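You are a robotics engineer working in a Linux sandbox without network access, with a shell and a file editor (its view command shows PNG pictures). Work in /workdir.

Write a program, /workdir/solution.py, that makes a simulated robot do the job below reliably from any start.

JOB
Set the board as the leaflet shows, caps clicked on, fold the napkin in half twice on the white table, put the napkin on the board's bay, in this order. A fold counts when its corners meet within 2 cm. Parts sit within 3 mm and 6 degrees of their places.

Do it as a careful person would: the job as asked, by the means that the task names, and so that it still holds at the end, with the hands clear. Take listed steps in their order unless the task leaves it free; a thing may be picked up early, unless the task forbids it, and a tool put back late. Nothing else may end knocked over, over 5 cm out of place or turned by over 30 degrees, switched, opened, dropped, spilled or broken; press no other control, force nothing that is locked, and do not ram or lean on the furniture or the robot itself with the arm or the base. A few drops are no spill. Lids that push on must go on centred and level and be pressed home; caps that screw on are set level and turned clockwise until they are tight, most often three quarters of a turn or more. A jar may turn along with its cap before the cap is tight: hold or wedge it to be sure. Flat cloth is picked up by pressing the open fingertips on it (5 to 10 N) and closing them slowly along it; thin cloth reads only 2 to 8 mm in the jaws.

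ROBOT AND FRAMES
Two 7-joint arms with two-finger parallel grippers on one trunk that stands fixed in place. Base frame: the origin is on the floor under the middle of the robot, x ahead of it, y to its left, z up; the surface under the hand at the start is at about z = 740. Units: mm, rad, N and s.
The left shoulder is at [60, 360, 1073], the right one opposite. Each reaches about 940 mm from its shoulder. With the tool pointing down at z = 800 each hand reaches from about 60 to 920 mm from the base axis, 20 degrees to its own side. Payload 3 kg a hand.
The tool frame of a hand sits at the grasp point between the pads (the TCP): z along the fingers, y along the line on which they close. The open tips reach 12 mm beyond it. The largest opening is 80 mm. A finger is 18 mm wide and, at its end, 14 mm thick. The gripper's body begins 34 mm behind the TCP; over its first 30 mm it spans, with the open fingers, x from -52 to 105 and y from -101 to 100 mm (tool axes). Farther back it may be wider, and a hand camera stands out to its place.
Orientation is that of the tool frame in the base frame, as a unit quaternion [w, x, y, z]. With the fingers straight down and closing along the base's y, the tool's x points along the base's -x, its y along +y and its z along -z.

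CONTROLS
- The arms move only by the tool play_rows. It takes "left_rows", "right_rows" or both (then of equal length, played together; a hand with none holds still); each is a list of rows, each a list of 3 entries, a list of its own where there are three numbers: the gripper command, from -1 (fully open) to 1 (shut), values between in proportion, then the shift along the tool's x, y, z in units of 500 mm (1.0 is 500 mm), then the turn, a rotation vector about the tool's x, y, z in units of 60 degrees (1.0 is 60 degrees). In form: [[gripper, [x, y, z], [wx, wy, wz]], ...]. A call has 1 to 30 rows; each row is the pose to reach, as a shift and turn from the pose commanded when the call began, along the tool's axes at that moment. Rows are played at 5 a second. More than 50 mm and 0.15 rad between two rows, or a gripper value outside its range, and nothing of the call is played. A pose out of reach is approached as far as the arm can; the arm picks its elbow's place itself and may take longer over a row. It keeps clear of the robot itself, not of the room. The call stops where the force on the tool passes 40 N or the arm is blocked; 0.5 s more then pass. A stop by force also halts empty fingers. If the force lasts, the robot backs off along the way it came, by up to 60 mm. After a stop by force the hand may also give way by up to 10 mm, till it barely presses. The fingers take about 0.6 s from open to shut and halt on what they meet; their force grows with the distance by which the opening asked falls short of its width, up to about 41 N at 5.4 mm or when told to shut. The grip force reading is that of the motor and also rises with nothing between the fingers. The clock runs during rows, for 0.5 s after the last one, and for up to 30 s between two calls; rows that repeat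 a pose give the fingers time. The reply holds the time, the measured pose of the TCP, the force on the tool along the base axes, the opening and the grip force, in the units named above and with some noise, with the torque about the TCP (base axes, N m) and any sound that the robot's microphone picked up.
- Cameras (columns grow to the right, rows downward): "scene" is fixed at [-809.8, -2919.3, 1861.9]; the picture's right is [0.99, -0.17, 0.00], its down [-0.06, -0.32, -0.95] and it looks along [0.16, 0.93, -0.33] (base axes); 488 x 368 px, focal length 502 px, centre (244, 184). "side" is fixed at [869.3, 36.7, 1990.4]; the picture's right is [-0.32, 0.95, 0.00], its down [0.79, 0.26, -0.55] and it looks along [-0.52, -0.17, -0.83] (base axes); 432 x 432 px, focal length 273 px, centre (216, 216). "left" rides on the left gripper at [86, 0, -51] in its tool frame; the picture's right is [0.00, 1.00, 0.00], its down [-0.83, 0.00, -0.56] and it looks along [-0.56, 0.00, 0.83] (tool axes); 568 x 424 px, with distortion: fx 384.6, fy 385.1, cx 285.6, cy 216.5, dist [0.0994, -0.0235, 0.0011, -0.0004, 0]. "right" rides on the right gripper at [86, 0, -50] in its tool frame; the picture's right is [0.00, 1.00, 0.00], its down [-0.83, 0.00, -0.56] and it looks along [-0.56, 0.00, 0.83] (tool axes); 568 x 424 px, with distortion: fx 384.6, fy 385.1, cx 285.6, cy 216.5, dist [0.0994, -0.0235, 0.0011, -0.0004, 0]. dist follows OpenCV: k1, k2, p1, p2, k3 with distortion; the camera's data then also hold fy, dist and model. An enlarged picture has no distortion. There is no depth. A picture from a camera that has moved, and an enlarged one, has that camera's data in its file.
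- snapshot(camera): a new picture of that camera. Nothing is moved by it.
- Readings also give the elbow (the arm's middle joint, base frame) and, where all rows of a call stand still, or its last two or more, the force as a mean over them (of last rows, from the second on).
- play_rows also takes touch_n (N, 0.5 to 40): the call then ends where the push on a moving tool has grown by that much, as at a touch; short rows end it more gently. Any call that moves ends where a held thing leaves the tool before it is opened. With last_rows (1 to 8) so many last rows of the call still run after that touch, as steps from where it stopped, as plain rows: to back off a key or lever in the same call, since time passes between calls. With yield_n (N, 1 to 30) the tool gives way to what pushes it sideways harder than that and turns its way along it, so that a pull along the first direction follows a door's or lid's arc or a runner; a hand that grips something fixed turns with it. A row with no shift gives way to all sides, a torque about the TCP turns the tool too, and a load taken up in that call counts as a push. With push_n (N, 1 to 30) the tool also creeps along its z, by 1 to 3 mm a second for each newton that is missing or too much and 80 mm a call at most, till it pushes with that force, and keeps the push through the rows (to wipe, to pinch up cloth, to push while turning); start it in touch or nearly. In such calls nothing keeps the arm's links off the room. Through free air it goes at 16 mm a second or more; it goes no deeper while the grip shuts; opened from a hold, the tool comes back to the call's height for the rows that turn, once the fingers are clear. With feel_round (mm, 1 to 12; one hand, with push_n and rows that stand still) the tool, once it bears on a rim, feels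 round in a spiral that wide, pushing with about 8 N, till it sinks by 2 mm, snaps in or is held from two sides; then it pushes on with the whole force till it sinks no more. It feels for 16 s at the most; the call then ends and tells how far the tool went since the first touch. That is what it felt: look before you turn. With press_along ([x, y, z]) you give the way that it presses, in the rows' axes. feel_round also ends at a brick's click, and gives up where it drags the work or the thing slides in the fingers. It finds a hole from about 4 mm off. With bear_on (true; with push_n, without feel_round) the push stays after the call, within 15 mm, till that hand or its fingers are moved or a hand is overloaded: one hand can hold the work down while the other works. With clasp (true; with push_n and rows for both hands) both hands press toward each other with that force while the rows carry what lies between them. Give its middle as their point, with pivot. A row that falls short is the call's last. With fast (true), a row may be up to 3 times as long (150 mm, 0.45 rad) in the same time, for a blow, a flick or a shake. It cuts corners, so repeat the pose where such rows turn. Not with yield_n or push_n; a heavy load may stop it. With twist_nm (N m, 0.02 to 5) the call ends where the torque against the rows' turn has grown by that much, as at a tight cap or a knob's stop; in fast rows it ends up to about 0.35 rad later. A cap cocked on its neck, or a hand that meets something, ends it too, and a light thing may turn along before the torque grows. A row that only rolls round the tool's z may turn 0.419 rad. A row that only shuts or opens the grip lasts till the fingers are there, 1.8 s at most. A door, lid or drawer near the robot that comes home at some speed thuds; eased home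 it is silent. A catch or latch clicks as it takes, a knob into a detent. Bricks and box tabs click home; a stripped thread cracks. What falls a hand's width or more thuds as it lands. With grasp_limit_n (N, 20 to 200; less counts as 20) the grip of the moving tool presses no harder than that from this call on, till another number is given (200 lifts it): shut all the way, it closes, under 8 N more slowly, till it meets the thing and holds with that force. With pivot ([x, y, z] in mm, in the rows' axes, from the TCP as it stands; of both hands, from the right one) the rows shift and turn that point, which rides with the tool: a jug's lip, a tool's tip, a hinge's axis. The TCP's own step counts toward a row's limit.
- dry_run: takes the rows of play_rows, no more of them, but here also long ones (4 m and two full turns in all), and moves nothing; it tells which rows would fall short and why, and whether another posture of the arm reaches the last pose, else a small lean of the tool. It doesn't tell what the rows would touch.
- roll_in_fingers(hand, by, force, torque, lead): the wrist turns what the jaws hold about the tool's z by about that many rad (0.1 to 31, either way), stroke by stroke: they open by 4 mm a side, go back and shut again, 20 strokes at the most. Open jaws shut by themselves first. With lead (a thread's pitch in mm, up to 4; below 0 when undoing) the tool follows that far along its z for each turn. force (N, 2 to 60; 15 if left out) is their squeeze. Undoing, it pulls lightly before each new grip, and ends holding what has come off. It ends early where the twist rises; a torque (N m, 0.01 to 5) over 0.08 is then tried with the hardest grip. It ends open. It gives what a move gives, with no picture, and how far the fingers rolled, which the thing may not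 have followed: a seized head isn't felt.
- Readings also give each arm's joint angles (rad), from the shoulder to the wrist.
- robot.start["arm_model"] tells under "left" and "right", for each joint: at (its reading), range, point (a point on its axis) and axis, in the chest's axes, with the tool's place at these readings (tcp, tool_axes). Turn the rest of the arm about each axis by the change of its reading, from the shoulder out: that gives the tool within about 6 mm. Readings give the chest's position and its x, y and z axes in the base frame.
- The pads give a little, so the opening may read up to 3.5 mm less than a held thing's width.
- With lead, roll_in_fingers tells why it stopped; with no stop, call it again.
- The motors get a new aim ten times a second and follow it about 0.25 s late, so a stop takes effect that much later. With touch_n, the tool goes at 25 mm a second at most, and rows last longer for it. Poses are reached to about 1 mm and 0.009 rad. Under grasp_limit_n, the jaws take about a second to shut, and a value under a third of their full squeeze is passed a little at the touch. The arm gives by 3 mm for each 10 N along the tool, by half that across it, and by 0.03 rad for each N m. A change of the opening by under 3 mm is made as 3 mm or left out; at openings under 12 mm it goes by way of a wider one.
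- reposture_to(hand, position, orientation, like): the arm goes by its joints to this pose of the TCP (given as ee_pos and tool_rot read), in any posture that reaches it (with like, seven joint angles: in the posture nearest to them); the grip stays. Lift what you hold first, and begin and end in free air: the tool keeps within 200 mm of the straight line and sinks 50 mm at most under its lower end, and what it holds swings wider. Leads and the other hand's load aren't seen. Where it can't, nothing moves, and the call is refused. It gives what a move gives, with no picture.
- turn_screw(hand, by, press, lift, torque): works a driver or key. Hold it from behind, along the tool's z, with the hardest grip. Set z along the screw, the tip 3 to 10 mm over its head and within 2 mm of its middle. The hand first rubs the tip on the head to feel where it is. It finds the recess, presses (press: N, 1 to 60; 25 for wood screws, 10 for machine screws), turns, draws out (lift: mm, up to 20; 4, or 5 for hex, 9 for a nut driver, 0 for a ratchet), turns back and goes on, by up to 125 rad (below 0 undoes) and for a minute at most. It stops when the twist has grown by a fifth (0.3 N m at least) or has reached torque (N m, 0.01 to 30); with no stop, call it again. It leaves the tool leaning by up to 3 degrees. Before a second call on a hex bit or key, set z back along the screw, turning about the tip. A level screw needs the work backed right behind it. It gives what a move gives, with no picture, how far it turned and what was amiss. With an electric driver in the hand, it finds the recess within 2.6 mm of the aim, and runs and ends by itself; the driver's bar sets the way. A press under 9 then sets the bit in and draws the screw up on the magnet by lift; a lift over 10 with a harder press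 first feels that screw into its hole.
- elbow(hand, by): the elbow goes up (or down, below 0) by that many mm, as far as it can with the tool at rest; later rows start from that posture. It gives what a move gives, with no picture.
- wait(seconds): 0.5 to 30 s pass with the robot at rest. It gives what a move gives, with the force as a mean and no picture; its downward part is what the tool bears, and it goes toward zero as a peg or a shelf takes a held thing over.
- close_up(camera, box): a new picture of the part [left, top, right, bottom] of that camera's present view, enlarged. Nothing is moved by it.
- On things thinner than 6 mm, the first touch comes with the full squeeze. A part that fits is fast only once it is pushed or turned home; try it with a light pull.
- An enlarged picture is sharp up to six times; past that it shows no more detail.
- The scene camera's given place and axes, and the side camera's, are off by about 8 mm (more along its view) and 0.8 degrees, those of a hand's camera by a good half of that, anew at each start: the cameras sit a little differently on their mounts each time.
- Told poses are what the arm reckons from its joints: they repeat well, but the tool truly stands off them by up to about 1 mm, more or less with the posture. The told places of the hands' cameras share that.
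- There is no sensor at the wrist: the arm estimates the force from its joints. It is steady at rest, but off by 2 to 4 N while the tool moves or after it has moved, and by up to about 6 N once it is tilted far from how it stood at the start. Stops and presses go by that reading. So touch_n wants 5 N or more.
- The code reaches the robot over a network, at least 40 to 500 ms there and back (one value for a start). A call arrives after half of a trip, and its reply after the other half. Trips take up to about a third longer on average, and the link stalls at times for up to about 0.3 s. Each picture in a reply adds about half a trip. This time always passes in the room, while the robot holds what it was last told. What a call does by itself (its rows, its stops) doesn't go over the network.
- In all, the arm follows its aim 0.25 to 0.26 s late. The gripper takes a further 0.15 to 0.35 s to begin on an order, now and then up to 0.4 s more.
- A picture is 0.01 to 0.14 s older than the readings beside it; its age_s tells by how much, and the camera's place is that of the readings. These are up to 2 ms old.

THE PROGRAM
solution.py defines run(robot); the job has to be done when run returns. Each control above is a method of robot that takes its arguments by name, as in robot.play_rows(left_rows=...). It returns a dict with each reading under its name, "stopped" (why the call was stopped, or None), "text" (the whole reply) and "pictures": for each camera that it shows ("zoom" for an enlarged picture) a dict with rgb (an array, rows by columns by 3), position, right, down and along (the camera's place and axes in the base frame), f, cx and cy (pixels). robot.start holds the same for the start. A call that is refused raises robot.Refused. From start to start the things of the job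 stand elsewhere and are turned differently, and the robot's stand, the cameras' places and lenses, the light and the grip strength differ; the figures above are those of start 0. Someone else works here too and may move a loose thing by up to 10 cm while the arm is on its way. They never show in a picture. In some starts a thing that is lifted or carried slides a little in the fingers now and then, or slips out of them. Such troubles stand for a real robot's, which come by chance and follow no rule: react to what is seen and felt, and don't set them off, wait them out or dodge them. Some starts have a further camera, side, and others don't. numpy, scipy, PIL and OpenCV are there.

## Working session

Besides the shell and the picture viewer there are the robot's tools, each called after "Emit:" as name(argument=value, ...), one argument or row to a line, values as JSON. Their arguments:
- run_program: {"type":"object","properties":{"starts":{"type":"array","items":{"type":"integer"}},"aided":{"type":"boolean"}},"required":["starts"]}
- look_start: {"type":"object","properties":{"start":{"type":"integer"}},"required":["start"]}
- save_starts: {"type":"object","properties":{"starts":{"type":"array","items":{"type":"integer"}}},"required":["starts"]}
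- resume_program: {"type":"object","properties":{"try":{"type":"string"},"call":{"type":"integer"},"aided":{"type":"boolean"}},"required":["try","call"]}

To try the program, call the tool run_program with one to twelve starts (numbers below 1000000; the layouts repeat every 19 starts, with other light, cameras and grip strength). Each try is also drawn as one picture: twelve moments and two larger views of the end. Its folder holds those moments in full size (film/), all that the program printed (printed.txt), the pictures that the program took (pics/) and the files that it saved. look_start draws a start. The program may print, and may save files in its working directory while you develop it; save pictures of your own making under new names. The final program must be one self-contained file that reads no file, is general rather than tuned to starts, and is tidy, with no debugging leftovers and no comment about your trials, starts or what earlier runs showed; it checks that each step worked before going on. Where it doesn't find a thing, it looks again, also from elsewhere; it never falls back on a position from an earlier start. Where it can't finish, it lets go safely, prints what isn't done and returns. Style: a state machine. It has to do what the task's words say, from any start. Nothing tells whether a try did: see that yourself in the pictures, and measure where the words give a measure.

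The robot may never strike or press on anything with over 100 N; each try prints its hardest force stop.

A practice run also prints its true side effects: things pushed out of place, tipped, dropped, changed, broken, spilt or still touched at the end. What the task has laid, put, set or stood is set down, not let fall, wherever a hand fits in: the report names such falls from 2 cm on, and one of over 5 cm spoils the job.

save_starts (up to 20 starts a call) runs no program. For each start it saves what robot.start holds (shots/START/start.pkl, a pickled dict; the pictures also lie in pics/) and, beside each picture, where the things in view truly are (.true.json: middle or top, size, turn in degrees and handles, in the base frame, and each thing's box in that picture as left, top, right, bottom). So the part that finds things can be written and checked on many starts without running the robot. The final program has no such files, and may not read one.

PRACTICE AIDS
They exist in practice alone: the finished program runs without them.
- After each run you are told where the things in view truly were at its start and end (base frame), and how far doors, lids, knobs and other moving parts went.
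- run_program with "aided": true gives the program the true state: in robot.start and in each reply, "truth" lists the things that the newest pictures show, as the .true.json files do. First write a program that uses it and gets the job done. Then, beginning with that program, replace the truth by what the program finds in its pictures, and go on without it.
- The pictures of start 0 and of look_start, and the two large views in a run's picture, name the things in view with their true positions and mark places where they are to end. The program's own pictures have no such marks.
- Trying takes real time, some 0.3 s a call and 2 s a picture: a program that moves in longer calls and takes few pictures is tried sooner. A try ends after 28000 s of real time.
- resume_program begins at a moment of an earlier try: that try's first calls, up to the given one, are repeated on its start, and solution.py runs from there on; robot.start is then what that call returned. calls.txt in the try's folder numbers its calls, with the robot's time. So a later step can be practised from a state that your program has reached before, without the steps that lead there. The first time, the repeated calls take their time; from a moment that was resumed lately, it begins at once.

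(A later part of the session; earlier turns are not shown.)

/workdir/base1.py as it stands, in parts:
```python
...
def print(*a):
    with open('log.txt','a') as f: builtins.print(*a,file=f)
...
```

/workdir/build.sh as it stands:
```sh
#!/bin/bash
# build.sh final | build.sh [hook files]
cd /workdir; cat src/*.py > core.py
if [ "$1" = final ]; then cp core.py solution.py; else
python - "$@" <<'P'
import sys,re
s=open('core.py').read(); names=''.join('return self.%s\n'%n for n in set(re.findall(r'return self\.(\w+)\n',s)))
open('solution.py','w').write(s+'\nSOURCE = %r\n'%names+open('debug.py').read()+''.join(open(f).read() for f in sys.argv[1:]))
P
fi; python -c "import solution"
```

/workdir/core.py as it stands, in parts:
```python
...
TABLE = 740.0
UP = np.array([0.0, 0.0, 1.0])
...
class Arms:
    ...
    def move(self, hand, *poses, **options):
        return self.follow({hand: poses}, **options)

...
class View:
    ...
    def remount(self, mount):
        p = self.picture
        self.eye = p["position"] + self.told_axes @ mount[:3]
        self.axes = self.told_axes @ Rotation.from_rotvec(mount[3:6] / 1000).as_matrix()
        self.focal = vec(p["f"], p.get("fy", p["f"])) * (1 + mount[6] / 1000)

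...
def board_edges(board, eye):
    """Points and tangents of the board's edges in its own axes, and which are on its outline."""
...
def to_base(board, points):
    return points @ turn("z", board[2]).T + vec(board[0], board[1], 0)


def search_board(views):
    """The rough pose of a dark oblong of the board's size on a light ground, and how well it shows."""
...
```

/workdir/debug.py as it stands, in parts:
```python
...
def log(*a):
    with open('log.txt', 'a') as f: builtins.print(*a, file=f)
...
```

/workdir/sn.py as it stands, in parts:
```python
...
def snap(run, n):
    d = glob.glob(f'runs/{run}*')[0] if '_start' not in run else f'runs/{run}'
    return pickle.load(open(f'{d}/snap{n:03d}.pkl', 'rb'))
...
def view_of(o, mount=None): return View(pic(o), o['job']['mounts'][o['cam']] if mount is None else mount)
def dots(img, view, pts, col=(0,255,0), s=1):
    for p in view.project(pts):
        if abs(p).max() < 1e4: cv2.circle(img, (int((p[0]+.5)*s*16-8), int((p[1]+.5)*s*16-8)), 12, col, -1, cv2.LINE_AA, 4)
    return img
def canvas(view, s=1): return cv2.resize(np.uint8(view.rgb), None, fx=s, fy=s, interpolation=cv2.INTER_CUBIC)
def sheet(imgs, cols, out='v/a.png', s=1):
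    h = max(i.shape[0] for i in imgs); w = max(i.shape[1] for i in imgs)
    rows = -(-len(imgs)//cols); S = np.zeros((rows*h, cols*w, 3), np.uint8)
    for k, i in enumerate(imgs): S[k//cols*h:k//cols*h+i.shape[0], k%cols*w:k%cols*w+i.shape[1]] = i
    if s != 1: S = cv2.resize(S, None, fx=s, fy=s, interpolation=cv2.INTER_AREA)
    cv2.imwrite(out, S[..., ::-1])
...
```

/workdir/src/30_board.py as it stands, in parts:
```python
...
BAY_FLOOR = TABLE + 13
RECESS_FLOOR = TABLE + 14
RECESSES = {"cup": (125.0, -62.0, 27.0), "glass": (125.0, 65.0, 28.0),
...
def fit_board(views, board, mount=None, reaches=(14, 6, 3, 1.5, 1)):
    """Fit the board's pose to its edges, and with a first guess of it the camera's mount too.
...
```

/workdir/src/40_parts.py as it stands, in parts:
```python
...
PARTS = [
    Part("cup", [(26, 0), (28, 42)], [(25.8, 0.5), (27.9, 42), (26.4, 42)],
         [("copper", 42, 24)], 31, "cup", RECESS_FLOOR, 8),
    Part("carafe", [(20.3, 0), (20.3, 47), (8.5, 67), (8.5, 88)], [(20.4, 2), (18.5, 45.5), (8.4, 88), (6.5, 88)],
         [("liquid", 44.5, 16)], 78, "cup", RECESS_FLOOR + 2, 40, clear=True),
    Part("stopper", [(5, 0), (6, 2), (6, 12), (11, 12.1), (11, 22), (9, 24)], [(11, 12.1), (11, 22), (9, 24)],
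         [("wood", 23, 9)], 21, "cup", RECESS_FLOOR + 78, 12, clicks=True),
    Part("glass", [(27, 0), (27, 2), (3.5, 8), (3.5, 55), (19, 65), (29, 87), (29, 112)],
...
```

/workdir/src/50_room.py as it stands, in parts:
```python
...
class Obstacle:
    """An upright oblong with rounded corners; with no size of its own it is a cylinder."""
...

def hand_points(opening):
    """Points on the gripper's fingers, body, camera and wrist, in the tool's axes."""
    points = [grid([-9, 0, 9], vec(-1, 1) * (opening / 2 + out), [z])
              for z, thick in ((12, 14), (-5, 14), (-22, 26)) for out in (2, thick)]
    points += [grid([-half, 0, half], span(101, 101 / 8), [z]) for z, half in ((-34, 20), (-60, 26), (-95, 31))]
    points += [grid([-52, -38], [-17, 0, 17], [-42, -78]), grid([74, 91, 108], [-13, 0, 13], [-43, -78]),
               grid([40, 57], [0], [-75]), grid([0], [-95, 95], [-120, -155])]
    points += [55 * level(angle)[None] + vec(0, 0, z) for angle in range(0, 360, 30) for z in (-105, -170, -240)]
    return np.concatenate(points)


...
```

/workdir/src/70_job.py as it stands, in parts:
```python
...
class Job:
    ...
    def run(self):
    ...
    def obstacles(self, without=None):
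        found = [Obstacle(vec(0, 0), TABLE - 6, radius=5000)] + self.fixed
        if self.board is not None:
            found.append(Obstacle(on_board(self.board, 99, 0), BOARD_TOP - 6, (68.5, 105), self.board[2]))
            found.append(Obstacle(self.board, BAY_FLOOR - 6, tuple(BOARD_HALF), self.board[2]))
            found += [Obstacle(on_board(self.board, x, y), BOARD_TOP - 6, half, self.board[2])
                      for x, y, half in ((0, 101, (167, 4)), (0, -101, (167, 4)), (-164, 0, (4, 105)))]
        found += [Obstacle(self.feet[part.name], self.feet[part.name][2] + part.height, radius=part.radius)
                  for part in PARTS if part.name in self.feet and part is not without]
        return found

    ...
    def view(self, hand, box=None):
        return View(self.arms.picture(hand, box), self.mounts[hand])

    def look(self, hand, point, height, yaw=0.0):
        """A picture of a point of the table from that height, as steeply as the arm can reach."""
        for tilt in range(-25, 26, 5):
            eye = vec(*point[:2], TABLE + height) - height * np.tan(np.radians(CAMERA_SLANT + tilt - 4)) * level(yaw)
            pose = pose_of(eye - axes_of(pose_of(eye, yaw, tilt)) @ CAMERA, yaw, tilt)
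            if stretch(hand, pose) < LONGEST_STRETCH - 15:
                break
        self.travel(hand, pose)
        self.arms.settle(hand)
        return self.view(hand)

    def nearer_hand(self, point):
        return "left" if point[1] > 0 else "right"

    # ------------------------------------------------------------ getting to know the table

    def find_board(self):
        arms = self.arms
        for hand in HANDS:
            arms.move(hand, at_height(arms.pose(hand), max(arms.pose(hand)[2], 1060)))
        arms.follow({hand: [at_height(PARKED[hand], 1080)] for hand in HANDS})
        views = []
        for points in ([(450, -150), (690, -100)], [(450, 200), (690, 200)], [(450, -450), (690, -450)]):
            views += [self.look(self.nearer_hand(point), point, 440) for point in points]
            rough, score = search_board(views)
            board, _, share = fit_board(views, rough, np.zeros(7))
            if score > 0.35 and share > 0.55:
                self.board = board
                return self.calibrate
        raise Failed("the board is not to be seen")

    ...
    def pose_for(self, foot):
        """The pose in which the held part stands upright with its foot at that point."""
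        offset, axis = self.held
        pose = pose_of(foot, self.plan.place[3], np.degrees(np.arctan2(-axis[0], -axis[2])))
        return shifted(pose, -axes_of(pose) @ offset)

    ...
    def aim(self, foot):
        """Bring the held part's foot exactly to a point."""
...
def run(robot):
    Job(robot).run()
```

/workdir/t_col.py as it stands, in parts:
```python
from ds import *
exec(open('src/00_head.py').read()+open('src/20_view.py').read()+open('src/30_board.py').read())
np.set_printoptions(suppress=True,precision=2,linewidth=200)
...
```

View /workdir/v/a.png

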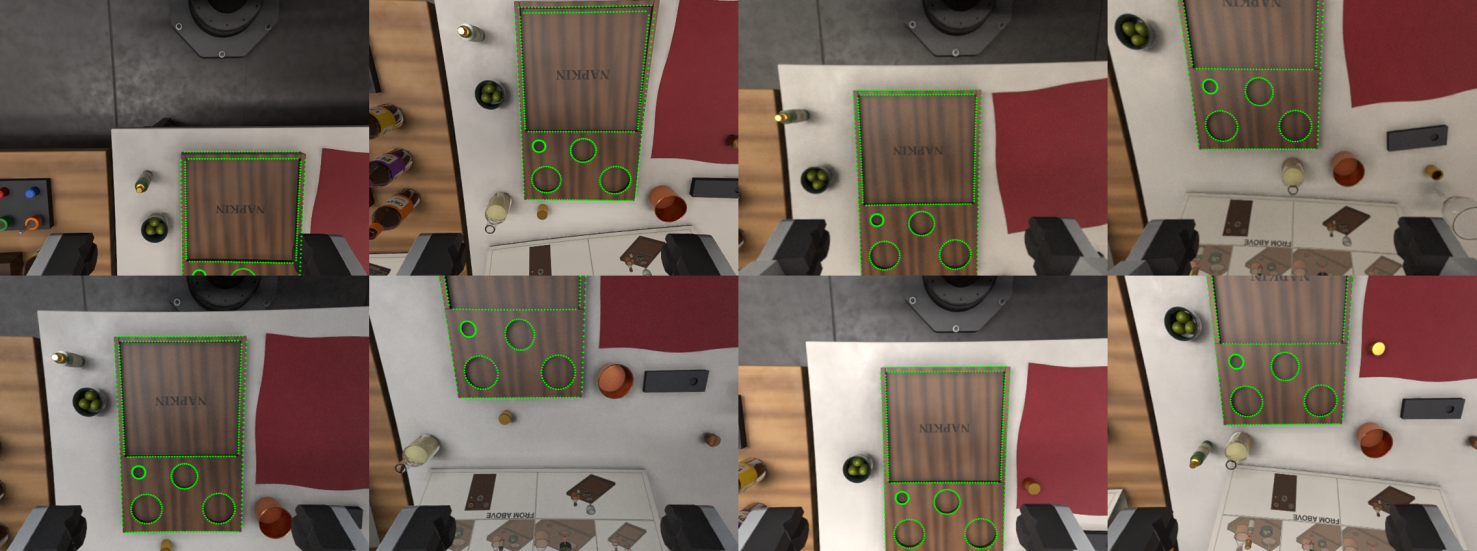

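```bash
cd /workdir
python - <<'E'
import re
def sub(f,a,b,c=1):
    s=open(f).read(); assert a in s,(f,a); open(f,'w').write(s.replace(a,b,c))
sub('src/30_board.py','RECESS_FLOOR = TABLE + 14','RECESS_FLOOR = TABLE + 13')
sub('src/40_parts.py','"cup", RECESS_FLOOR + 2, 40','"cup", RECESS_FLOOR + 4, 38')
sub('src/40_parts.py','"cup", RECESS_FLOOR + 78, 12','"cup", RECESS_FLOOR + 80, 12')
s=open('src/40_parts.py').read().replace('RECESS_FLOOR, 8','RECESS_FLOOR, 9'); open('src/40_parts.py','w').write(s)
sub('src/70_job.py','''            board, _, share = fit_board(views, rough, np.zeros(7))
            if score > 0.35 and share > 0.55:
                self.board = board
''','''            if score > 0.35 and fit_board(views, rough, np.zeros(7))[2] > 0.55:
                self.board = rough
''')
sub('src/70_job.py','''        found += [Obstacle(self.feet[part.name], self.feet[part.name][2] + part.height, radius=part.radius)
                  for part in PARTS if part.name in self.feet and part is not without]
        return found''','''        for part in PARTS:
            if part.name in self.feet and part is not without:
                found += part_obstacles(part, self.feet[part.name])
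        return found''')
sub('src/50_room.py','''def hand_points(opening):''','''def part_obstacles(part, foot):
    """Cylinders that hold a standing part: one for each stretch of it that is wider than all above."""
    found, widest = [], 0.0
    for (r0, _), (r1, top) in reversed(list(zip(part.profile, part.profile[1:]))):
        if max(r0, r1) > widest:
            widest = max(r0, r1)
            found.append(Obstacle(foot, foot[2] + top, radius=widest))
    return found


def hand_points(opening):''')
E
grep -n "gaps < 2" src/70_job.py
```

```text
205:        costs[(gaps < 2) | (stretches > LONGEST_STRETCH)] = np.inf
```

```bash
cd /workdir; python - <<'E'
def sub(f,a,b,c=1):
    s=open(f).read(); assert a in s,(f,a); open(f,'w').write(s.replace(a,b,c))
sub('src/70_job.py','''        self.view(hand)
        arms.move(hand, self.pose_for(goal - 2 * UP), step=2.5, touch_n=7)
        if part.clicks and self.plan.final:
''','''        self.view(hand)
        if depth > 25:
            arms.move(hand, self.pose_for(goal + 6 * UP), step=5, touch_n=7)
            self.aim(goal + 4 * UP)
        arms.move(hand, self.pose_for(goal - 2 * UP), step=2.5, touch_n=7)
        if part.clicks and self.plan.final:
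''')
E
./build.sh; cat > st.sh <<'E'
#!/bin/bash
# st.sh RUNPREFIX [regex]
for d in runs/$1*; do echo "== $d"; grep -E "${2:-NOTE|FAIL|>}" $d/log.txt | cut -c1-${3:-200}; done
E
chmod +x st.sh
```

```text
(no output)
```

Emit:
run_program(
  starts=[576,578,579,580,581,582],
  aided=true,
)

```text
start 576: the program ran to its end; ended at 238 s after 160 calls; force stops 0; side effects: none; picture: runs/032_start576/film.png
truly, at the start (base frame, mm): small martini glass middle [814.0, 234.0, 796.0], turned 113.0 degrees; copper cup middle [731.0, -46.0, 761.0], turned 79.0 degrees; olive dish middle [473.0, -387.0, 753.0], turned 62.0 degrees; vermouth atomiser middle [561.0, -405.0, 778.0], turned 94.0 degrees; small carafe middle [714.0, -374.0, 784.0], turned -126.0 degrees; carafe stopper middle [737.0, 184.0, 752.0], turned 158.0 degrees; atomiser cap middle [798.0, 13.0, 752.0], turned -44.0 degrees; napkin middle [521.0, 96.0, 740.0], its own corners [[396.0, 239.0, 741.0], [377.0, -20.0, 742.0], [639.0, -42.0, 741.0], [658.0, 217.0, 741.0]], 100% lying open; white table top [725.0, 360.0, 740.0], turned 90.0 degrees; board's bay top [500.0, -210.0, 753.0], turned -90.0 degrees; martini board middle [565.0, -210.0, 751.0], turned -90.0 degrees; small holder middle [710.0, 54.0, 746.0], turned -90.0 degrees; lemon bitters bottle middle [575.0, -545.0, 792.0], turned 12.0 degrees; plum bitters bottle middle [657.0, -545.0, 792.0], turned 12.0 degrees; orange bitters bottle middle [740.0, -545.0, 792.0], turned 0.0 degrees; leaflet middle [946.0, -193.0, 873.0], turned -94.0 degrees
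truly, at the end (base frame, mm): small martini glass middle [814.0, 234.0, 796.0], turned 113.0 degrees; copper cup middle [690.0, -272.0, 774.0], turned 1.0 degrees; olive dish middle [473.0, -387.0, 753.0], turned 62.0 degrees; vermouth atomiser middle [561.0, -405.0, 778.0], turned 94.0 degrees; small carafe middle [691.0, -271.0, 801.0], turned -116.0 degrees; carafe stopper middle [691.0, -271.0, 846.0], turned 102.0 degrees; napkin middle [521.0, 96.0, 740.0], its own corners [[396.0, 239.0, 741.0], [377.0, -20.0, 742.0], [639.0, -42.0, 741.0], [658.0, 217.0, 741.0]], 100% lying open; white table top [725.0, 360.0, 740.0], turned 90.0 degrees; board's bay top [500.0, -210.0, 753.0], turned -90.0 degrees; martini board middle [565.0, -210.0, 751.0], turned -90.0 degrees; leaflet middle [946.0, -193.0, 873.0], turned -94.0 degrees; plum bitters bottle middle [657.0, -545.0, 792.0], turned 12.0 degrees; orange bitters bottle middle [740.0, -545.0, 792.0], turned 0.0 degrees; lemon bitters bottle middle [575.0, -545.0, 792.0], turned 12.0 degrees; green t-shirt middle [554.0, 551.0, 753.0], its own corners (two of the hem, then the upper outer ends) [[748.0, 326.0, 742.0], [749.0, 747.0, 741.0], [429.0, 805.0, 752.0], [444.0, 318.0, 776.0]], the middle of its top edge [417.0, 562.0, 743.0], 45% lying open; small holder middle [710.0, 54.0, 746.0], turned -90.0 degrees
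release: the right hand cannot reach its goal

start 578: the program ran to its end; ended at 233 s after 135 calls; force stops 0; side effects: none; picture: runs/032_start578/film.png
truly, at the start (base frame, mm): small martini glass middle [673.0, 282.0, 796.0], turned 179.0 degrees; copper cup middle [767.0, 4.0, 761.0], turned 90.0 degrees; olive dish middle [890.0, -331.0, 753.0], turned -113.0 degrees; vermouth atomiser middle [630.0, -325.0, 778.0], turned 69.0 degrees; small carafe middle [567.0, -312.0, 784.0], turned 20.0 degrees; napkin middle [578.0, 105.0, 740.0], its own corners [[445.0, 241.0, 741.0], [441.0, -19.0, 742.0], [704.0, -26.0, 741.0], [708.0, 234.0, 741.0]], 100% lying open; white table top [775.0, 410.0, 740.0], turned 90.0 degrees; board's bay top [550.0, -160.0, 753.0], turned -90.0 degrees; green t-shirt middle [604.0, 601.0, 753.0], its own corners (two of the hem, then the upper outer ends) [[799.0, 376.0, 742.0], [799.0, 796.0, 741.0], [479.0, 855.0, 752.0], [494.0, 368.0, 776.0]], the middle of its top edge [467.0, 611.0, 743.0], 45% lying open; lemon bitters bottle middle [625.0, -495.0, 792.0], turned 12.0 degrees; orange dasher middle [564.0, -520.0, 772.0], turned 90.0 degrees; martini board middle [615.0, -160.0, 751.0], turned -90.0 degrees; plum bitters bottle middle [707.0, -495.0, 792.0], turned 12.0 degrees; blue dust cap middle [512.0, -520.0, 757.0], turned 90.0 degrees; green dasher middle [564.0, -570.0, 772.0], turned 90.0 degrees; red dust cap middle [512.0, -570.0, 757.0], turned 90.0 degrees
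truly, at the end (base frame, mm): small martini glass middle [673.0, 282.0, 796.0], turned 179.0 degrees; copper cup middle [741.0, -223.0, 774.0], turned 63.0 degrees; olive dish middle [890.0, -331.0, 753.0], turned -113.0 degrees; vermouth atomiser middle [630.0, -325.0, 778.0], turned 69.0 degrees; small carafe middle [742.0, -223.0, 801.0], turned 24.0 degrees; carafe stopper middle [742.0, -223.0, 846.0], turned 159.0 degrees; atomiser cap middle [844.0, 197.0, 752.0], turned -22.0 degrees; napkin middle [578.0, 105.0, 740.0], its own corners [[445.0, 241.0, 741.0], [441.0, -19.0, 742.0], [704.0, -27.0, 741.0], [708.0, 234.0, 741.0]], 100% lying open; board's bay top [550.0, -160.0, 753.0], turned -90.0 degrees; martini board middle [615.0, -160.0, 751.0], turned -90.0 degrees; leaflet middle [936.0, -65.0, 873.0], turned -95.0 degrees; plum bitters bottle middle [707.0, -495.0, 792.0], turned 12.0 degrees; orange bitters bottle middle [790.0, -495.0, 792.0], turned 0.0 degrees; lemon bitters bottle middle [625.0, -495.0, 792.0], turned 12.0 degrees; green t-shirt middle [604.0, 601.0, 753.0], its own corners (two of the hem, then the upper outer ends) [[799.0, 376.0, 742.0], [799.0, 796.0, 741.0], [479.0, 855.0, 752.0], [494.0, 368.0, 776.0]], the middle of its top edge [467.0, 611.0, 743.0], 45% lying open; small holder middle [760.0, 104.0, 746.0], turned -90.0 degrees
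release: the right hand cannot reach its goal

start 579: the program ran to its end; ended at 307 s after 183 calls; force stops 0; side effects: none; picture: runs/032_start579/film.png
truly, at the start (base frame, mm): small martini glass middle [783.0, 268.0, 796.0], turned 31.0 degrees; copper cup middle [823.0, 58.0, 761.0], turned -90.0 degrees; olive dish middle [782.0, -268.0, 753.0], turned -37.0 degrees; vermouth atomiser middle [449.0, -250.0, 778.0], turned 120.0 degrees; small carafe middle [695.0, -263.0, 784.0], turned -151.0 degrees; carafe stopper middle [844.0, 170.0, 752.0], turned -175.0 degrees; atomiser cap middle [661.0, 191.0, 753.0], turned -168.0 degrees; napkin middle [578.0, 155.0, 740.0], its own corners [[445.0, 291.0, 741.0], [441.0, 31.0, 742.0], [704.0, 24.0, 741.0], [708.0, 284.0, 741.0]], 100% lying open; white table top [775.0, 460.0, 740.0], turned 90.0 degrees; board's bay top [550.0, -110.0, 753.0], turned -90.0 degrees; small holder middle [760.0, 154.0, 746.0], turned -90.0 degrees; lemon bitters bottle middle [625.0, -445.0, 792.0], turned 12.0 degrees; martini board middle [615.0, -110.0, 751.0], turned -90.0 degrees; orange dasher middle [564.0, -470.0, 772.0], turned 90.0 degrees; blue dust cap middle [512.0, -470.0, 757.0], turned 90.0 degrees; plum bitters bottle middle [707.0, -445.0, 792.0], turned 12.0 degrees
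truly, at the end (base frame, mm): small martini glass middle [783.0, 268.0, 796.0], turned 31.0 degrees; copper cup middle [741.0, -171.0, 774.0], turned -125.0 degrees; olive dish middle [782.0, -268.0, 753.0], turned -37.0 degrees; vermouth atomiser middle [449.0, -250.0, 778.0], turned 120.0 degrees; small carafe middle [742.0, -171.0, 801.0], turned -145.0 degrees; carafe stopper middle [742.0, -171.0, 846.0], turned 144.0 degrees; napkin middle [578.0, 155.0, 740.0], its own corners [[445.0, 291.0, 741.0], [441.0, 31.0, 742.0], [704.0, 24.0, 741.0], [708.0, 284.0, 741.0]], 100% lying open; white table top [775.0, 460.0, 740.0], turned 90.0 degrees; board's bay top [550.0, -110.0, 753.0], turned -90.0 degrees; martini board middle [615.0, -110.0, 751.0], turned -90.0 degrees; leaflet middle [981.0, -104.0, 873.0], turned -95.0 degrees; plum bitters bottle middle [707.0, -445.0, 792.0], turned 12.0 degrees; orange bitters bottle middle [790.0, -445.0, 792.0], turned 0.0 degrees; lemon bitters bottle middle [625.0, -445.0, 792.0], turned 12.0 degrees; small holder middle [760.0, 154.0, 746.0], turned -90.0 degrees; green t-shirt middle [604.0, 651.0, 753.0], its own corners (two of the hem, then the upper outer ends) [[798.0, 426.0, 742.0], [799.0, 847.0, 741.0], [479.0, 905.0, 752.0], [494.0, 418.0, 776.0]], the middle of its top edge [467.0, 662.0, 743.0], 45% lying open
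release: the right hand cannot reach its goal

start 580: the program ran to its end; ended at 40 s after 23 calls; force stops 0; side effects: none; picture: runs/032_start580/film.png
truly, at the start (base frame, mm): small martini glass middle [777.0, 265.0, 796.0], turned -62.0 degrees; copper cup middle [772.0, -3.0, 761.0], turned 90.0 degrees; olive dish middle [559.0, -376.0, 753.0], turned -140.0 degrees; vermouth atomiser middle [779.0, -314.0, 778.0], turned -68.0 degrees; small carafe middle [703.0, -343.0, 784.0], turned -47.0 degrees; carafe stopper middle [820.0, 55.0, 752.0], turned 27.0 degrees; atomiser cap middle [630.0, -24.0, 752.0], turned 112.0 degrees; napkin middle [581.0, 178.0, 740.0], its own corners [[454.0, 320.0, 741.0], [438.0, 61.0, 742.0], [700.0, 41.0, 741.0], [716.0, 300.0, 741.0]], 100% lying open; white table top [775.0, 410.0, 740.0], turned 90.0 degrees; board's bay top [550.0, -160.0, 753.0], turned -90.0 degrees; lemon bitters bottle middle [625.0, -495.0, 792.0], turned 12.0 degrees; plum bitters bottle middle [707.0, -495.0, 792.0], turned 12.0 degrees; orange dasher middle [564.0, -520.0, 772.0], turned 90.0 degrees; green dasher middle [564.0, -570.0, 772.0], turned 90.0 degrees; martini board middle [615.0, -160.0, 751.0], turned -90.0 degrees; orange bitters bottle middle [790.0, -495.0, 792.0], turned 0.0 degrees
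truly, at the end (base frame, mm): small martini glass middle [777.0, 265.0, 796.0], turned -62.0 degrees; copper cup middle [772.0, -3.0, 761.0], turned 90.0 degrees; olive dish middle [559.0, -376.0, 753.0], turned -140.0 degrees; vermouth atomiser middle [779.0, -314.0, 778.0], turned -68.0 degrees; small carafe middle [703.0, -343.0, 784.0], turned -47.0 degrees; carafe stopper middle [820.0, 55.0, 752.0], turned 27.0 degrees; atomiser cap middle [630.0, -24.0, 752.0], turned 112.0 degrees; napkin middle [581.0, 178.0, 740.0], its own corners [[454.0, 320.0, 741.0], [438.0, 61.0, 742.0], [700.0, 41.0, 741.0], [716.0, 300.0, 741.0]], 100% lying open; white table top [775.0, 410.0, 740.0], turned 90.0 degrees; board's bay top [550.0, -160.0, 753.0], turned -90.0 degrees; plum bitters bottle middle [707.0, -495.0, 792.0], turned 12.0 degrees; lemon bitters bottle middle [625.0, -495.0, 792.0], turned 12.0 degrees; orange bitters bottle middle [790.0, -495.0, 792.0], turned 0.0 degrees; green t-shirt middle [604.0, 601.0, 753.0], its own corners (two of the hem, then the upper outer ends) [[798.0, 376.0, 742.0], [799.0, 797.0, 741.0], [479.0, 855.0, 752.0], [494.0, 368.0, 776.0]], the middle of its top edge [467.0, 612.0, 743.0], 45% lying open; orange dasher middle [564.0, -520.0, 772.0], turned 90.0 degrees; green dasher middle [564.0, -570.0, 772.0], turned 90.0 degrees
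find_board: the board is not to be seen

start 581: the program ran to its end; ended at 40 s after 23 calls; force stops 0; side effects: none; picture: runs/032_start581/film.png
truly, at the start (base frame, mm): small martini glass middle [633.0, 299.0, 796.0], turned -55.0 degrees; copper cup middle [674.0, -1.0, 761.0], turned 172.0 degrees; olive dish middle [507.0, -335.0, 753.0], turned 180.0 degrees; vermouth atomiser middle [647.0, -304.0, 778.0], turned 41.0 degrees; small carafe middle [742.0, -359.0, 784.0], turned -57.0 degrees; carafe stopper middle [535.0, 109.0, 753.0], turned 116.0 degrees; atomiser cap middle [726.0, -186.0, 752.0], turned -120.0 degrees; napkin middle [478.0, 105.0, 740.0], its own corners [[345.0, 241.0, 741.0], [341.0, -19.0, 742.0], [604.0, -26.0, 741.0], [608.0, 234.0, 741.0]], 100% lying open; white table top [675.0, 410.0, 740.0], turned 90.0 degrees; board's bay top [450.0, -160.0, 753.0], turned -90.0 degrees; small holder middle [660.0, 104.0, 746.0], turned -90.0 degrees; lemon bitters bottle middle [525.0, -495.0, 792.0], turned 12.0 degrees; martini board middle [515.0, -160.0, 751.0], turned -90.0 degrees; plum bitters bottle middle [607.0, -495.0, 792.0], turned 12.0 degrees; orange dasher middle [464.0, -520.0, 772.0], turned 90.0 degrees; orange bitters bottle middle [690.0, -495.0, 792.0], turned 0.0 degrees
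truly, at the end (base frame, mm): small martini glass middle [633.0, 299.0, 796.0], turned -55.0 degrees; copper cup middle [674.0, -1.0, 761.0], turned 172.0 degrees; olive dish middle [507.0, -335.0, 753.0], turned 180.0 degrees; vermouth atomiser middle [647.0, -304.0, 778.0], turned 41.0 degrees; small carafe middle [742.0, -359.0, 784.0], turned -57.0 degrees; carafe stopper middle [535.0, 109.0, 753.0], turned 116.0 degrees; atomiser cap middle [726.0, -186.0, 752.0], turned -120.0 degrees; napkin middle [478.0, 105.0, 740.0], its own corners [[345.0, 241.0, 741.0], [341.0, -19.0, 742.0], [604.0, -26.0, 741.0], [608.0, 234.0, 741.0]], 100% lying open; white table top [675.0, 410.0, 740.0], turned 90.0 degrees; board's bay top [450.0, -160.0, 753.0], turned -90.0 degrees; green t-shirt middle [504.0, 601.0, 753.0], its own corners (two of the hem, then the upper outer ends) [[698.0, 376.0, 742.0], [699.0, 796.0, 741.0], [379.0, 855.0, 752.0], [394.0, 368.0, 776.0]], the middle of its top edge [367.0, 612.0, 743.0], 45% lying open; orange bitters bottle middle [690.0, -495.0, 792.0], turned 0.0 degrees; plum bitters bottle middle [607.0, -495.0, 792.0], turned 12.0 degrees; lemon bitters bottle middle [525.0, -495.0, 792.0], turned 12.0 degrees; bitters caddy middle [615.0, -680.0, 764.0], turned -90.0 degrees; leaflet middle [914.0, -680.0, 873.0], turned -90.0 degrees
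find_board: the board is not to be seen

start 582: the program ran to its end; ended at 253 s after 161 calls; force stops 0; side effects: none; picture: runs/032_start582/film.png
truly, at the start (base frame, mm): small martini glass middle [812.0, 380.0, 796.0], turned -36.0 degrees; copper cup middle [639.0, 455.0, 761.0], turned 118.0 degrees; olive dish middle [650.0, -183.0, 753.0], turned 70.0 degrees; vermouth atomiser middle [487.0, -179.0, 778.0], turned -68.0 degrees; small carafe middle [782.0, -111.0, 784.0], turned 27.0 degrees; napkin middle [528.0, 255.0, 740.0], its own corners [[395.0, 391.0, 741.0], [391.0, 131.0, 742.0], [654.0, 124.0, 741.0], [657.0, 384.0, 741.0]], 100% lying open; white table top [725.0, 560.0, 740.0], turned 90.0 degrees; board's bay top [500.0, -10.0, 753.0], turned -90.0 degrees; martini board middle [565.0, -10.0, 751.0], turned -90.0 degrees; plum bitters bottle middle [657.0, -345.0, 792.0], turned 12.0 degrees; lemon bitters bottle middle [575.0, -345.0, 792.0], turned 12.0 degrees; green t-shirt middle [554.0, 751.0, 753.0], its own corners (two of the hem, then the upper outer ends) [[748.0, 526.0, 742.0], [749.0, 947.0, 741.0], [429.0, 1005.0, 752.0], [444.0, 518.0, 776.0]], the middle of its top edge [417.0, 762.0, 743.0], 45% lying open; orange bitters bottle middle [740.0, -345.0, 792.0], turned 0.0 degrees; leaflet middle [951.0, 12.0, 873.0], turned -88.0 degrees
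truly, at the end (base frame, mm): small martini glass middle [812.0, 380.0, 796.0], turned -36.0 degrees; copper cup middle [690.0, -73.0, 774.0], turned 74.0 degrees; olive dish middle [650.0, -183.0, 753.0], turned 70.0 degrees; vermouth atomiser middle [487.0, -179.0, 778.0], turned -68.0 degrees; small carafe middle [691.0, -74.0, 801.0], turned 34.0 degrees; carafe stopper middle [691.0, -74.0, 846.0], turned -22.0 degrees; napkin middle [528.0, 255.0, 740.0], its own corners [[395.0, 391.0, 741.0], [391.0, 131.0, 742.0], [654.0, 124.0, 741.0], [657.0, 384.0, 741.0]], 100% lying open; white table top [725.0, 560.0, 740.0], turned 90.0 degrees; board's bay top [500.0, -10.0, 753.0], turned -90.0 degrees; martini board middle [565.0, -10.0, 751.0], turned -90.0 degrees; leaflet middle [951.0, 12.0, 873.0], turned -88.0 degrees; plum bitters bottle middle [657.0, -345.0, 792.0], turned 12.0 degrees; orange dust cap middle [462.0, -570.0, 757.0], turned 90.0 degrees; orange bitters bottle middle [740.0, -345.0, 792.0], turned 0.0 degrees; blue dasher middle [514.0, -570.0, 772.0], turned 90.0 degrees; purple dust cap middle [462.0, -520.0, 757.0], turned 90.0 degrees
release: the left hand cannot reach its goal
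```

```bash
cd /workdir; tail -32 runs/032_start576/log.txt | cut -c1-420; for s in 578 579 582; do tail -14 runs/032_start$s/log.txt | cut -c1-200; done; cat > t1.py <<'E'
from sn import *
imgs=[]
for run in ('032_start580','032_start581'):
    os_=[snap(run,n) for n in range(1,5)]
    views=[view_of(o) for o in os_]
    for k in (2,4):
      r,sc=search_board(views[:k])
      for v in views: v.remount(np.zeros(7))
      b,m,sh=fit_board(views[:k],r,np.zeros(7)); print(r,sc,b,m,sh)
      for v in views: v.remount(np.zeros(7))
    for v in views:
        imgs.append(dots(canvas(v),v,to_base(r,board_edges(r,v.eye)[0])))
sheet(imgs,4,s=0.65)
E
python t1.py
```

```text
STATE choose stopper t=206 real=299
NOTE stopper right [ 499.4 -208.9  774.    19.     0. ] [ 688.7 -270.4  854.     8.1    0. ] True 7
STATE approach stopper t=206 real=300
  t=211.8 [21]  l [418.2, 578.9, 1042.8] F=[-0.5, -0.6, -0.2] T=[-0.11, -0.05, -0.08] w=80.0 gf=0.1
  t=215.7 [12]  r [497.7, -209.1, 860.6] F=[0.7, 0.7, -1.0] T=[0.0, 0.12, -0.04] w=80.0 gf=0.1
  t=216.7 [2]  r [497.9, -208.7, 860.4] F=[1.4, 0.3, -1.0] T=[0.05, 0.18, -0.05] w=80.0 gf=0.1
  SHOT 37 right approach [499.0, -209.0, 765.0] tilt 0
STATE grasp stopper t=217 real=312
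  t=218.1 [3]  r [497.3, -209.0, 802.2] F=[-1.4, -0.6, -1.1] T=[0.23, -0.22, 0.04] w=41.9 gf=0.0
  t=220.0 [6] {'touch_n': 8} r [497.9, -208.3, 773.7] F=[0.0, -0.1, -2.4] T=[0.16, -0.08, -0.04] w=41.5 gf=0.1
  t=220.8 [1]  r [497.6, -208.8, 773.8] F=[-0.4, -0.3, -1.7] T=[0.19, -0.14, -0.05] w=41.5 gf=0.1
  SHOT 38 right grasp [499.0, -209.0, 765.0] tilt 0
  t=223.0 [2] {'grasp_limit_n': 28} r [497.5, -208.6, 774.2] F=[0.6, -0.6, -1.1] T=[0.23, -0.09, 0.0] w=21.1 gf=25.7
  SHOT 39 right grasp [498.0, -209.0, 766.0] tilt 0
  t=224.4 [3]  r [497.1, -209.1, 804.3] F=[0.3, 0.6, -1.7] T=[0.16, -0.05, -0.05] w=21.1 gf=25.5
STATE carry stopper t=224 real=323
  t=226.5 [7]  r [688.7, -269.3, 901.9] F=[0.6, 0.4, -1.3] T=[0.14, 0.07, -0.06] w=21.1 gf=25.9
  t=227.5 [2]  r [688.4, -269.2, 901.8] F=[0.8, 0.4, -1.2] T=[0.14, 0.09, -0.06] w=21.1 gf=25.5
  SHOT 40 right carry [689.0, -269.0, 893.0] tilt 0
NOTE carry [0.2, 0.11, -0.02] 0.77 [0.25, 0.0, 0.0] 0.45
STATE set_down stopper t=228 real=329
  t=229.3 [5]  r [689.0, -270.3, 869.7] F=[0.2, 0.4, -2.8] T=[0.15, 0.05, -0.09] w=21.1 gf=25.3
  SHOT 41 right set_down [690.0, -270.0, 861.0] tilt 0
  t=231.7 [8] {'touch_n': 7} r [689.6, -270.0, 856.0] F=[-0.3, -0.2, 2.6] T=[0.19, 0.02, 0.09] w=21.1 gf=25.4
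  t=234.4 [10] {'push_n': 22} r [691.6, -270.2, 850.7] F=[-2.7, 1.1, 22.3] T=[-0.01, -0.14, 0.05] w=21.1 gf=25.4
     > heard: snap
NOTE set_down [3.04, 0.27, -3.5]
STATE release stopper t=234 real=342
  t=236.8 [2]  r [692.1, -270.4, 851.2] F=[0.4, -1.0, -1.2] T=[0.23, -0.09, 0.04] w=33.0 gf=0.2
  t=238.2 [4]  r [689.1, -270.2, 867.6] F=[-0.5, 0.4, -2.8] T=[0.19, -0.14, -0.04] w=33.0 gf=0.1
FAIL release Failed('the right hand cannot reach its goal')
STATE recover stopper t=238 real=348
NOTE carry [-0.09, 0.12, -0.03] 0.73 [-0.11, 0.44, 0.0] 0.43
STATE set_down stopper t=219 real=315
  t=221.2 [5]  r [743.3, -223.9, 870.7] F=[0.0, -2.1, -0.8] T=[0.11, 0.19, -0.05] w=21.1 gf=29.0
  t=222.5 [2]  r [743.3, -223.9, 870.4] F=[-0.4, -1.9, -0.8] T=[0.11, 0.12, 0.0] w=21.1 gf=29.3
  SHOT 35 right set_down [742.0, -224.0, 861.0] tilt 0
  t=225.8 [8] {'touch_n': 7} r [744.0, -223.8, 855.9] F=[1.6, -2.0, 0.1] T=[0.29, 0.42, -0.02] w=21.1 gf=28.9 STOP stopped in row 8 (right hand): the force on the tool changed by as much as was asked;
  t=228.8 [10] {'push_n': 22} r [745.6, -223.4, 851.8] F=[-3.2, -2.3, 22.2] T=[0.17, 0.21, -0.03] w=20.9 gf=29.1
     > heard: snap
NOTE set_down [2.44, 0.79, -2.49]
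STATE release stopper t=229 real=333
  t=231.4 [2]  r [745.5, -223.4, 852.2] F=[0.7, -1.3, -0.4] T=[0.14, 0.26, -0.01] w=32.9 gf=0.0
  t=232.9 [3]  r [743.7, -224.3, 869.1] F=[-0.5, -0.1, -2.9] T=[0.02, 0.23, -0.11] w=32.9 gf=0.1
FAIL release Failed('the right hand cannot reach its goal')
STATE recover stopper t=233 real=339
  t=292.7 [5]  r [739.9, -171.1, 870.0] F=[0.7, 0.1, 0.4] T=[-0.02, 0.02, -0.04] w=20.7 gf=29.0
  t=293.9 [2]  r [739.7, -172.1, 870.2] F=[0.2, 0.8, 0.2] T=[-0.14, 0.07, 0.02] w=20.7 gf=28.8
  t=295.2 [2]  r [739.7, -170.9, 870.0] F=[0.9, -0.2, -0.9] T=[-0.03, 0.1, -0.01] w=20.7 gf=28.8
  t=296.4 [2]  r [739.6, -172.1, 870.2] F=[0.8, 0.1, -1.3] T=[-0.17, 0.08, 0.03] w=20.7 gf=29.6
  SHOT 47 right set_down [741.0, -171.0, 862.0] tilt 0
  t=299.4 [8] {'touch_n': 7} r [741.2, -171.3, 855.5] F=[1.3, 0.3, 4.2] T=[-0.12, 0.02, -0.06] w=20.7 gf=29.0
  t=302.3 [10] {'push_n': 22} r [742.9, -170.4, 850.5] F=[-0.6, -0.6, 21.4] T=[-0.09, 0.0, 0.01] w=20.7 gf=29.2
     > heard: snap
NOTE set_down [3.25, 1.03, -3.59]
STATE release stopper t=302 real=443
  t=305.0 [2]  r [743.2, -170.4, 851.0] F=[0.7, 0.1, -0.2] T=[-0.14, 0.14, -0.05] w=32.9 gf=0.1
  t=306.6 [4]  r [740.6, -171.4, 868.2] F=[0.6, -0.2, -3.5] T=[-0.15, 0.15, -0.09] w=32.9 gf=0.0
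FAIL release Failed('the right hand cannot reach its goal')
STATE recover stopper t=307 real=448
  t=239.8 [5]  l [690.3, -74.1, 870.4] F=[-0.3, -0.1, 0.9] T=[0.16, -0.15, 0.03] w=21.0 gf=29.9
  t=240.9 [2]  l [690.2, -73.2, 870.7] F=[-0.3, 0.1, 0.4] T=[0.08, -0.09, 0.03] w=21.0 gf=29.8
  t=242.0 [2]  l [690.5, -73.3, 869.5] F=[0.1, 0.8, -0.2] T=[-0.05, -0.02, -0.09] w=21.0 gf=30.4
  t=243.1 [2]  l [690.5, -73.2, 870.7] F=[0.7, -0.3, -0.3] T=[0.0, -0.06, 0.0] w=21.0 gf=30.0
  SHOT 42 left set_down [690.0, -73.0, 862.0] tilt 0
  t=246.0 [8] {'touch_n': 7} l [690.9, -74.1, 855.9] F=[0.2, 0.1, 0.8] T=[0.05, -0.19, -0.07] w=21.0 gf=30.2 STOP stopped in row 8 (left hand): the force on the tool changed by as much as was asked; t
  t=248.7 [10] {'push_n': 22} l [692.0, -74.9, 850.7] F=[-1.3, 2.1, 21.1] T=[-0.03, 0.0, -0.08] w=20.6 gf=30.1
     > heard: snap
NOTE set_down [1.86, -1.59, -3.5]
STATE release stopper t=249 real=373
  t=251.3 [2]  l [692.1, -74.7, 851.0] F=[-0.4, 0.0, -0.5] T=[0.15, -0.22, 0.02] w=32.9 gf=0.0
  t=252.8 [4]  l [690.5, -73.8, 867.9] F=[0.5, -0.2, 0.6] T=[0.04, -0.09, -0.09] w=32.9 gf=0.0
FAIL release Failed('the left hand cannot reach its goal')
STATE recover stopper t=253 real=379
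[ 610. -164.    0.] 0.5956832766532898 [ 621.8 -162.8   -1.9] [ -0.3  32.5 -64.   40.5   4.6  30.4 145.9] 0.28940217391304346
[614. 188.  -6.] 0.4831574559211731 [694.8 196.9  -3.7] [  -1.   103.7  204.7  110.8  -20.2    1.7 -513.1] 0.06420021762785637
[ 518. -160.    0.] 0.5767722725868225 [359.5 695.4   0.1] [ 857.5 -111.5  124.1  151.3    1.2   -3.  -374.5] 0.3669172932330827
[ 518. -156.    0.] 0.4871164858341217 [ 443.9 -266.9    1.1] [-107.   -71.4   -9.     4.7    4.3  -22.2    9.5] 0.5966666666666667
```

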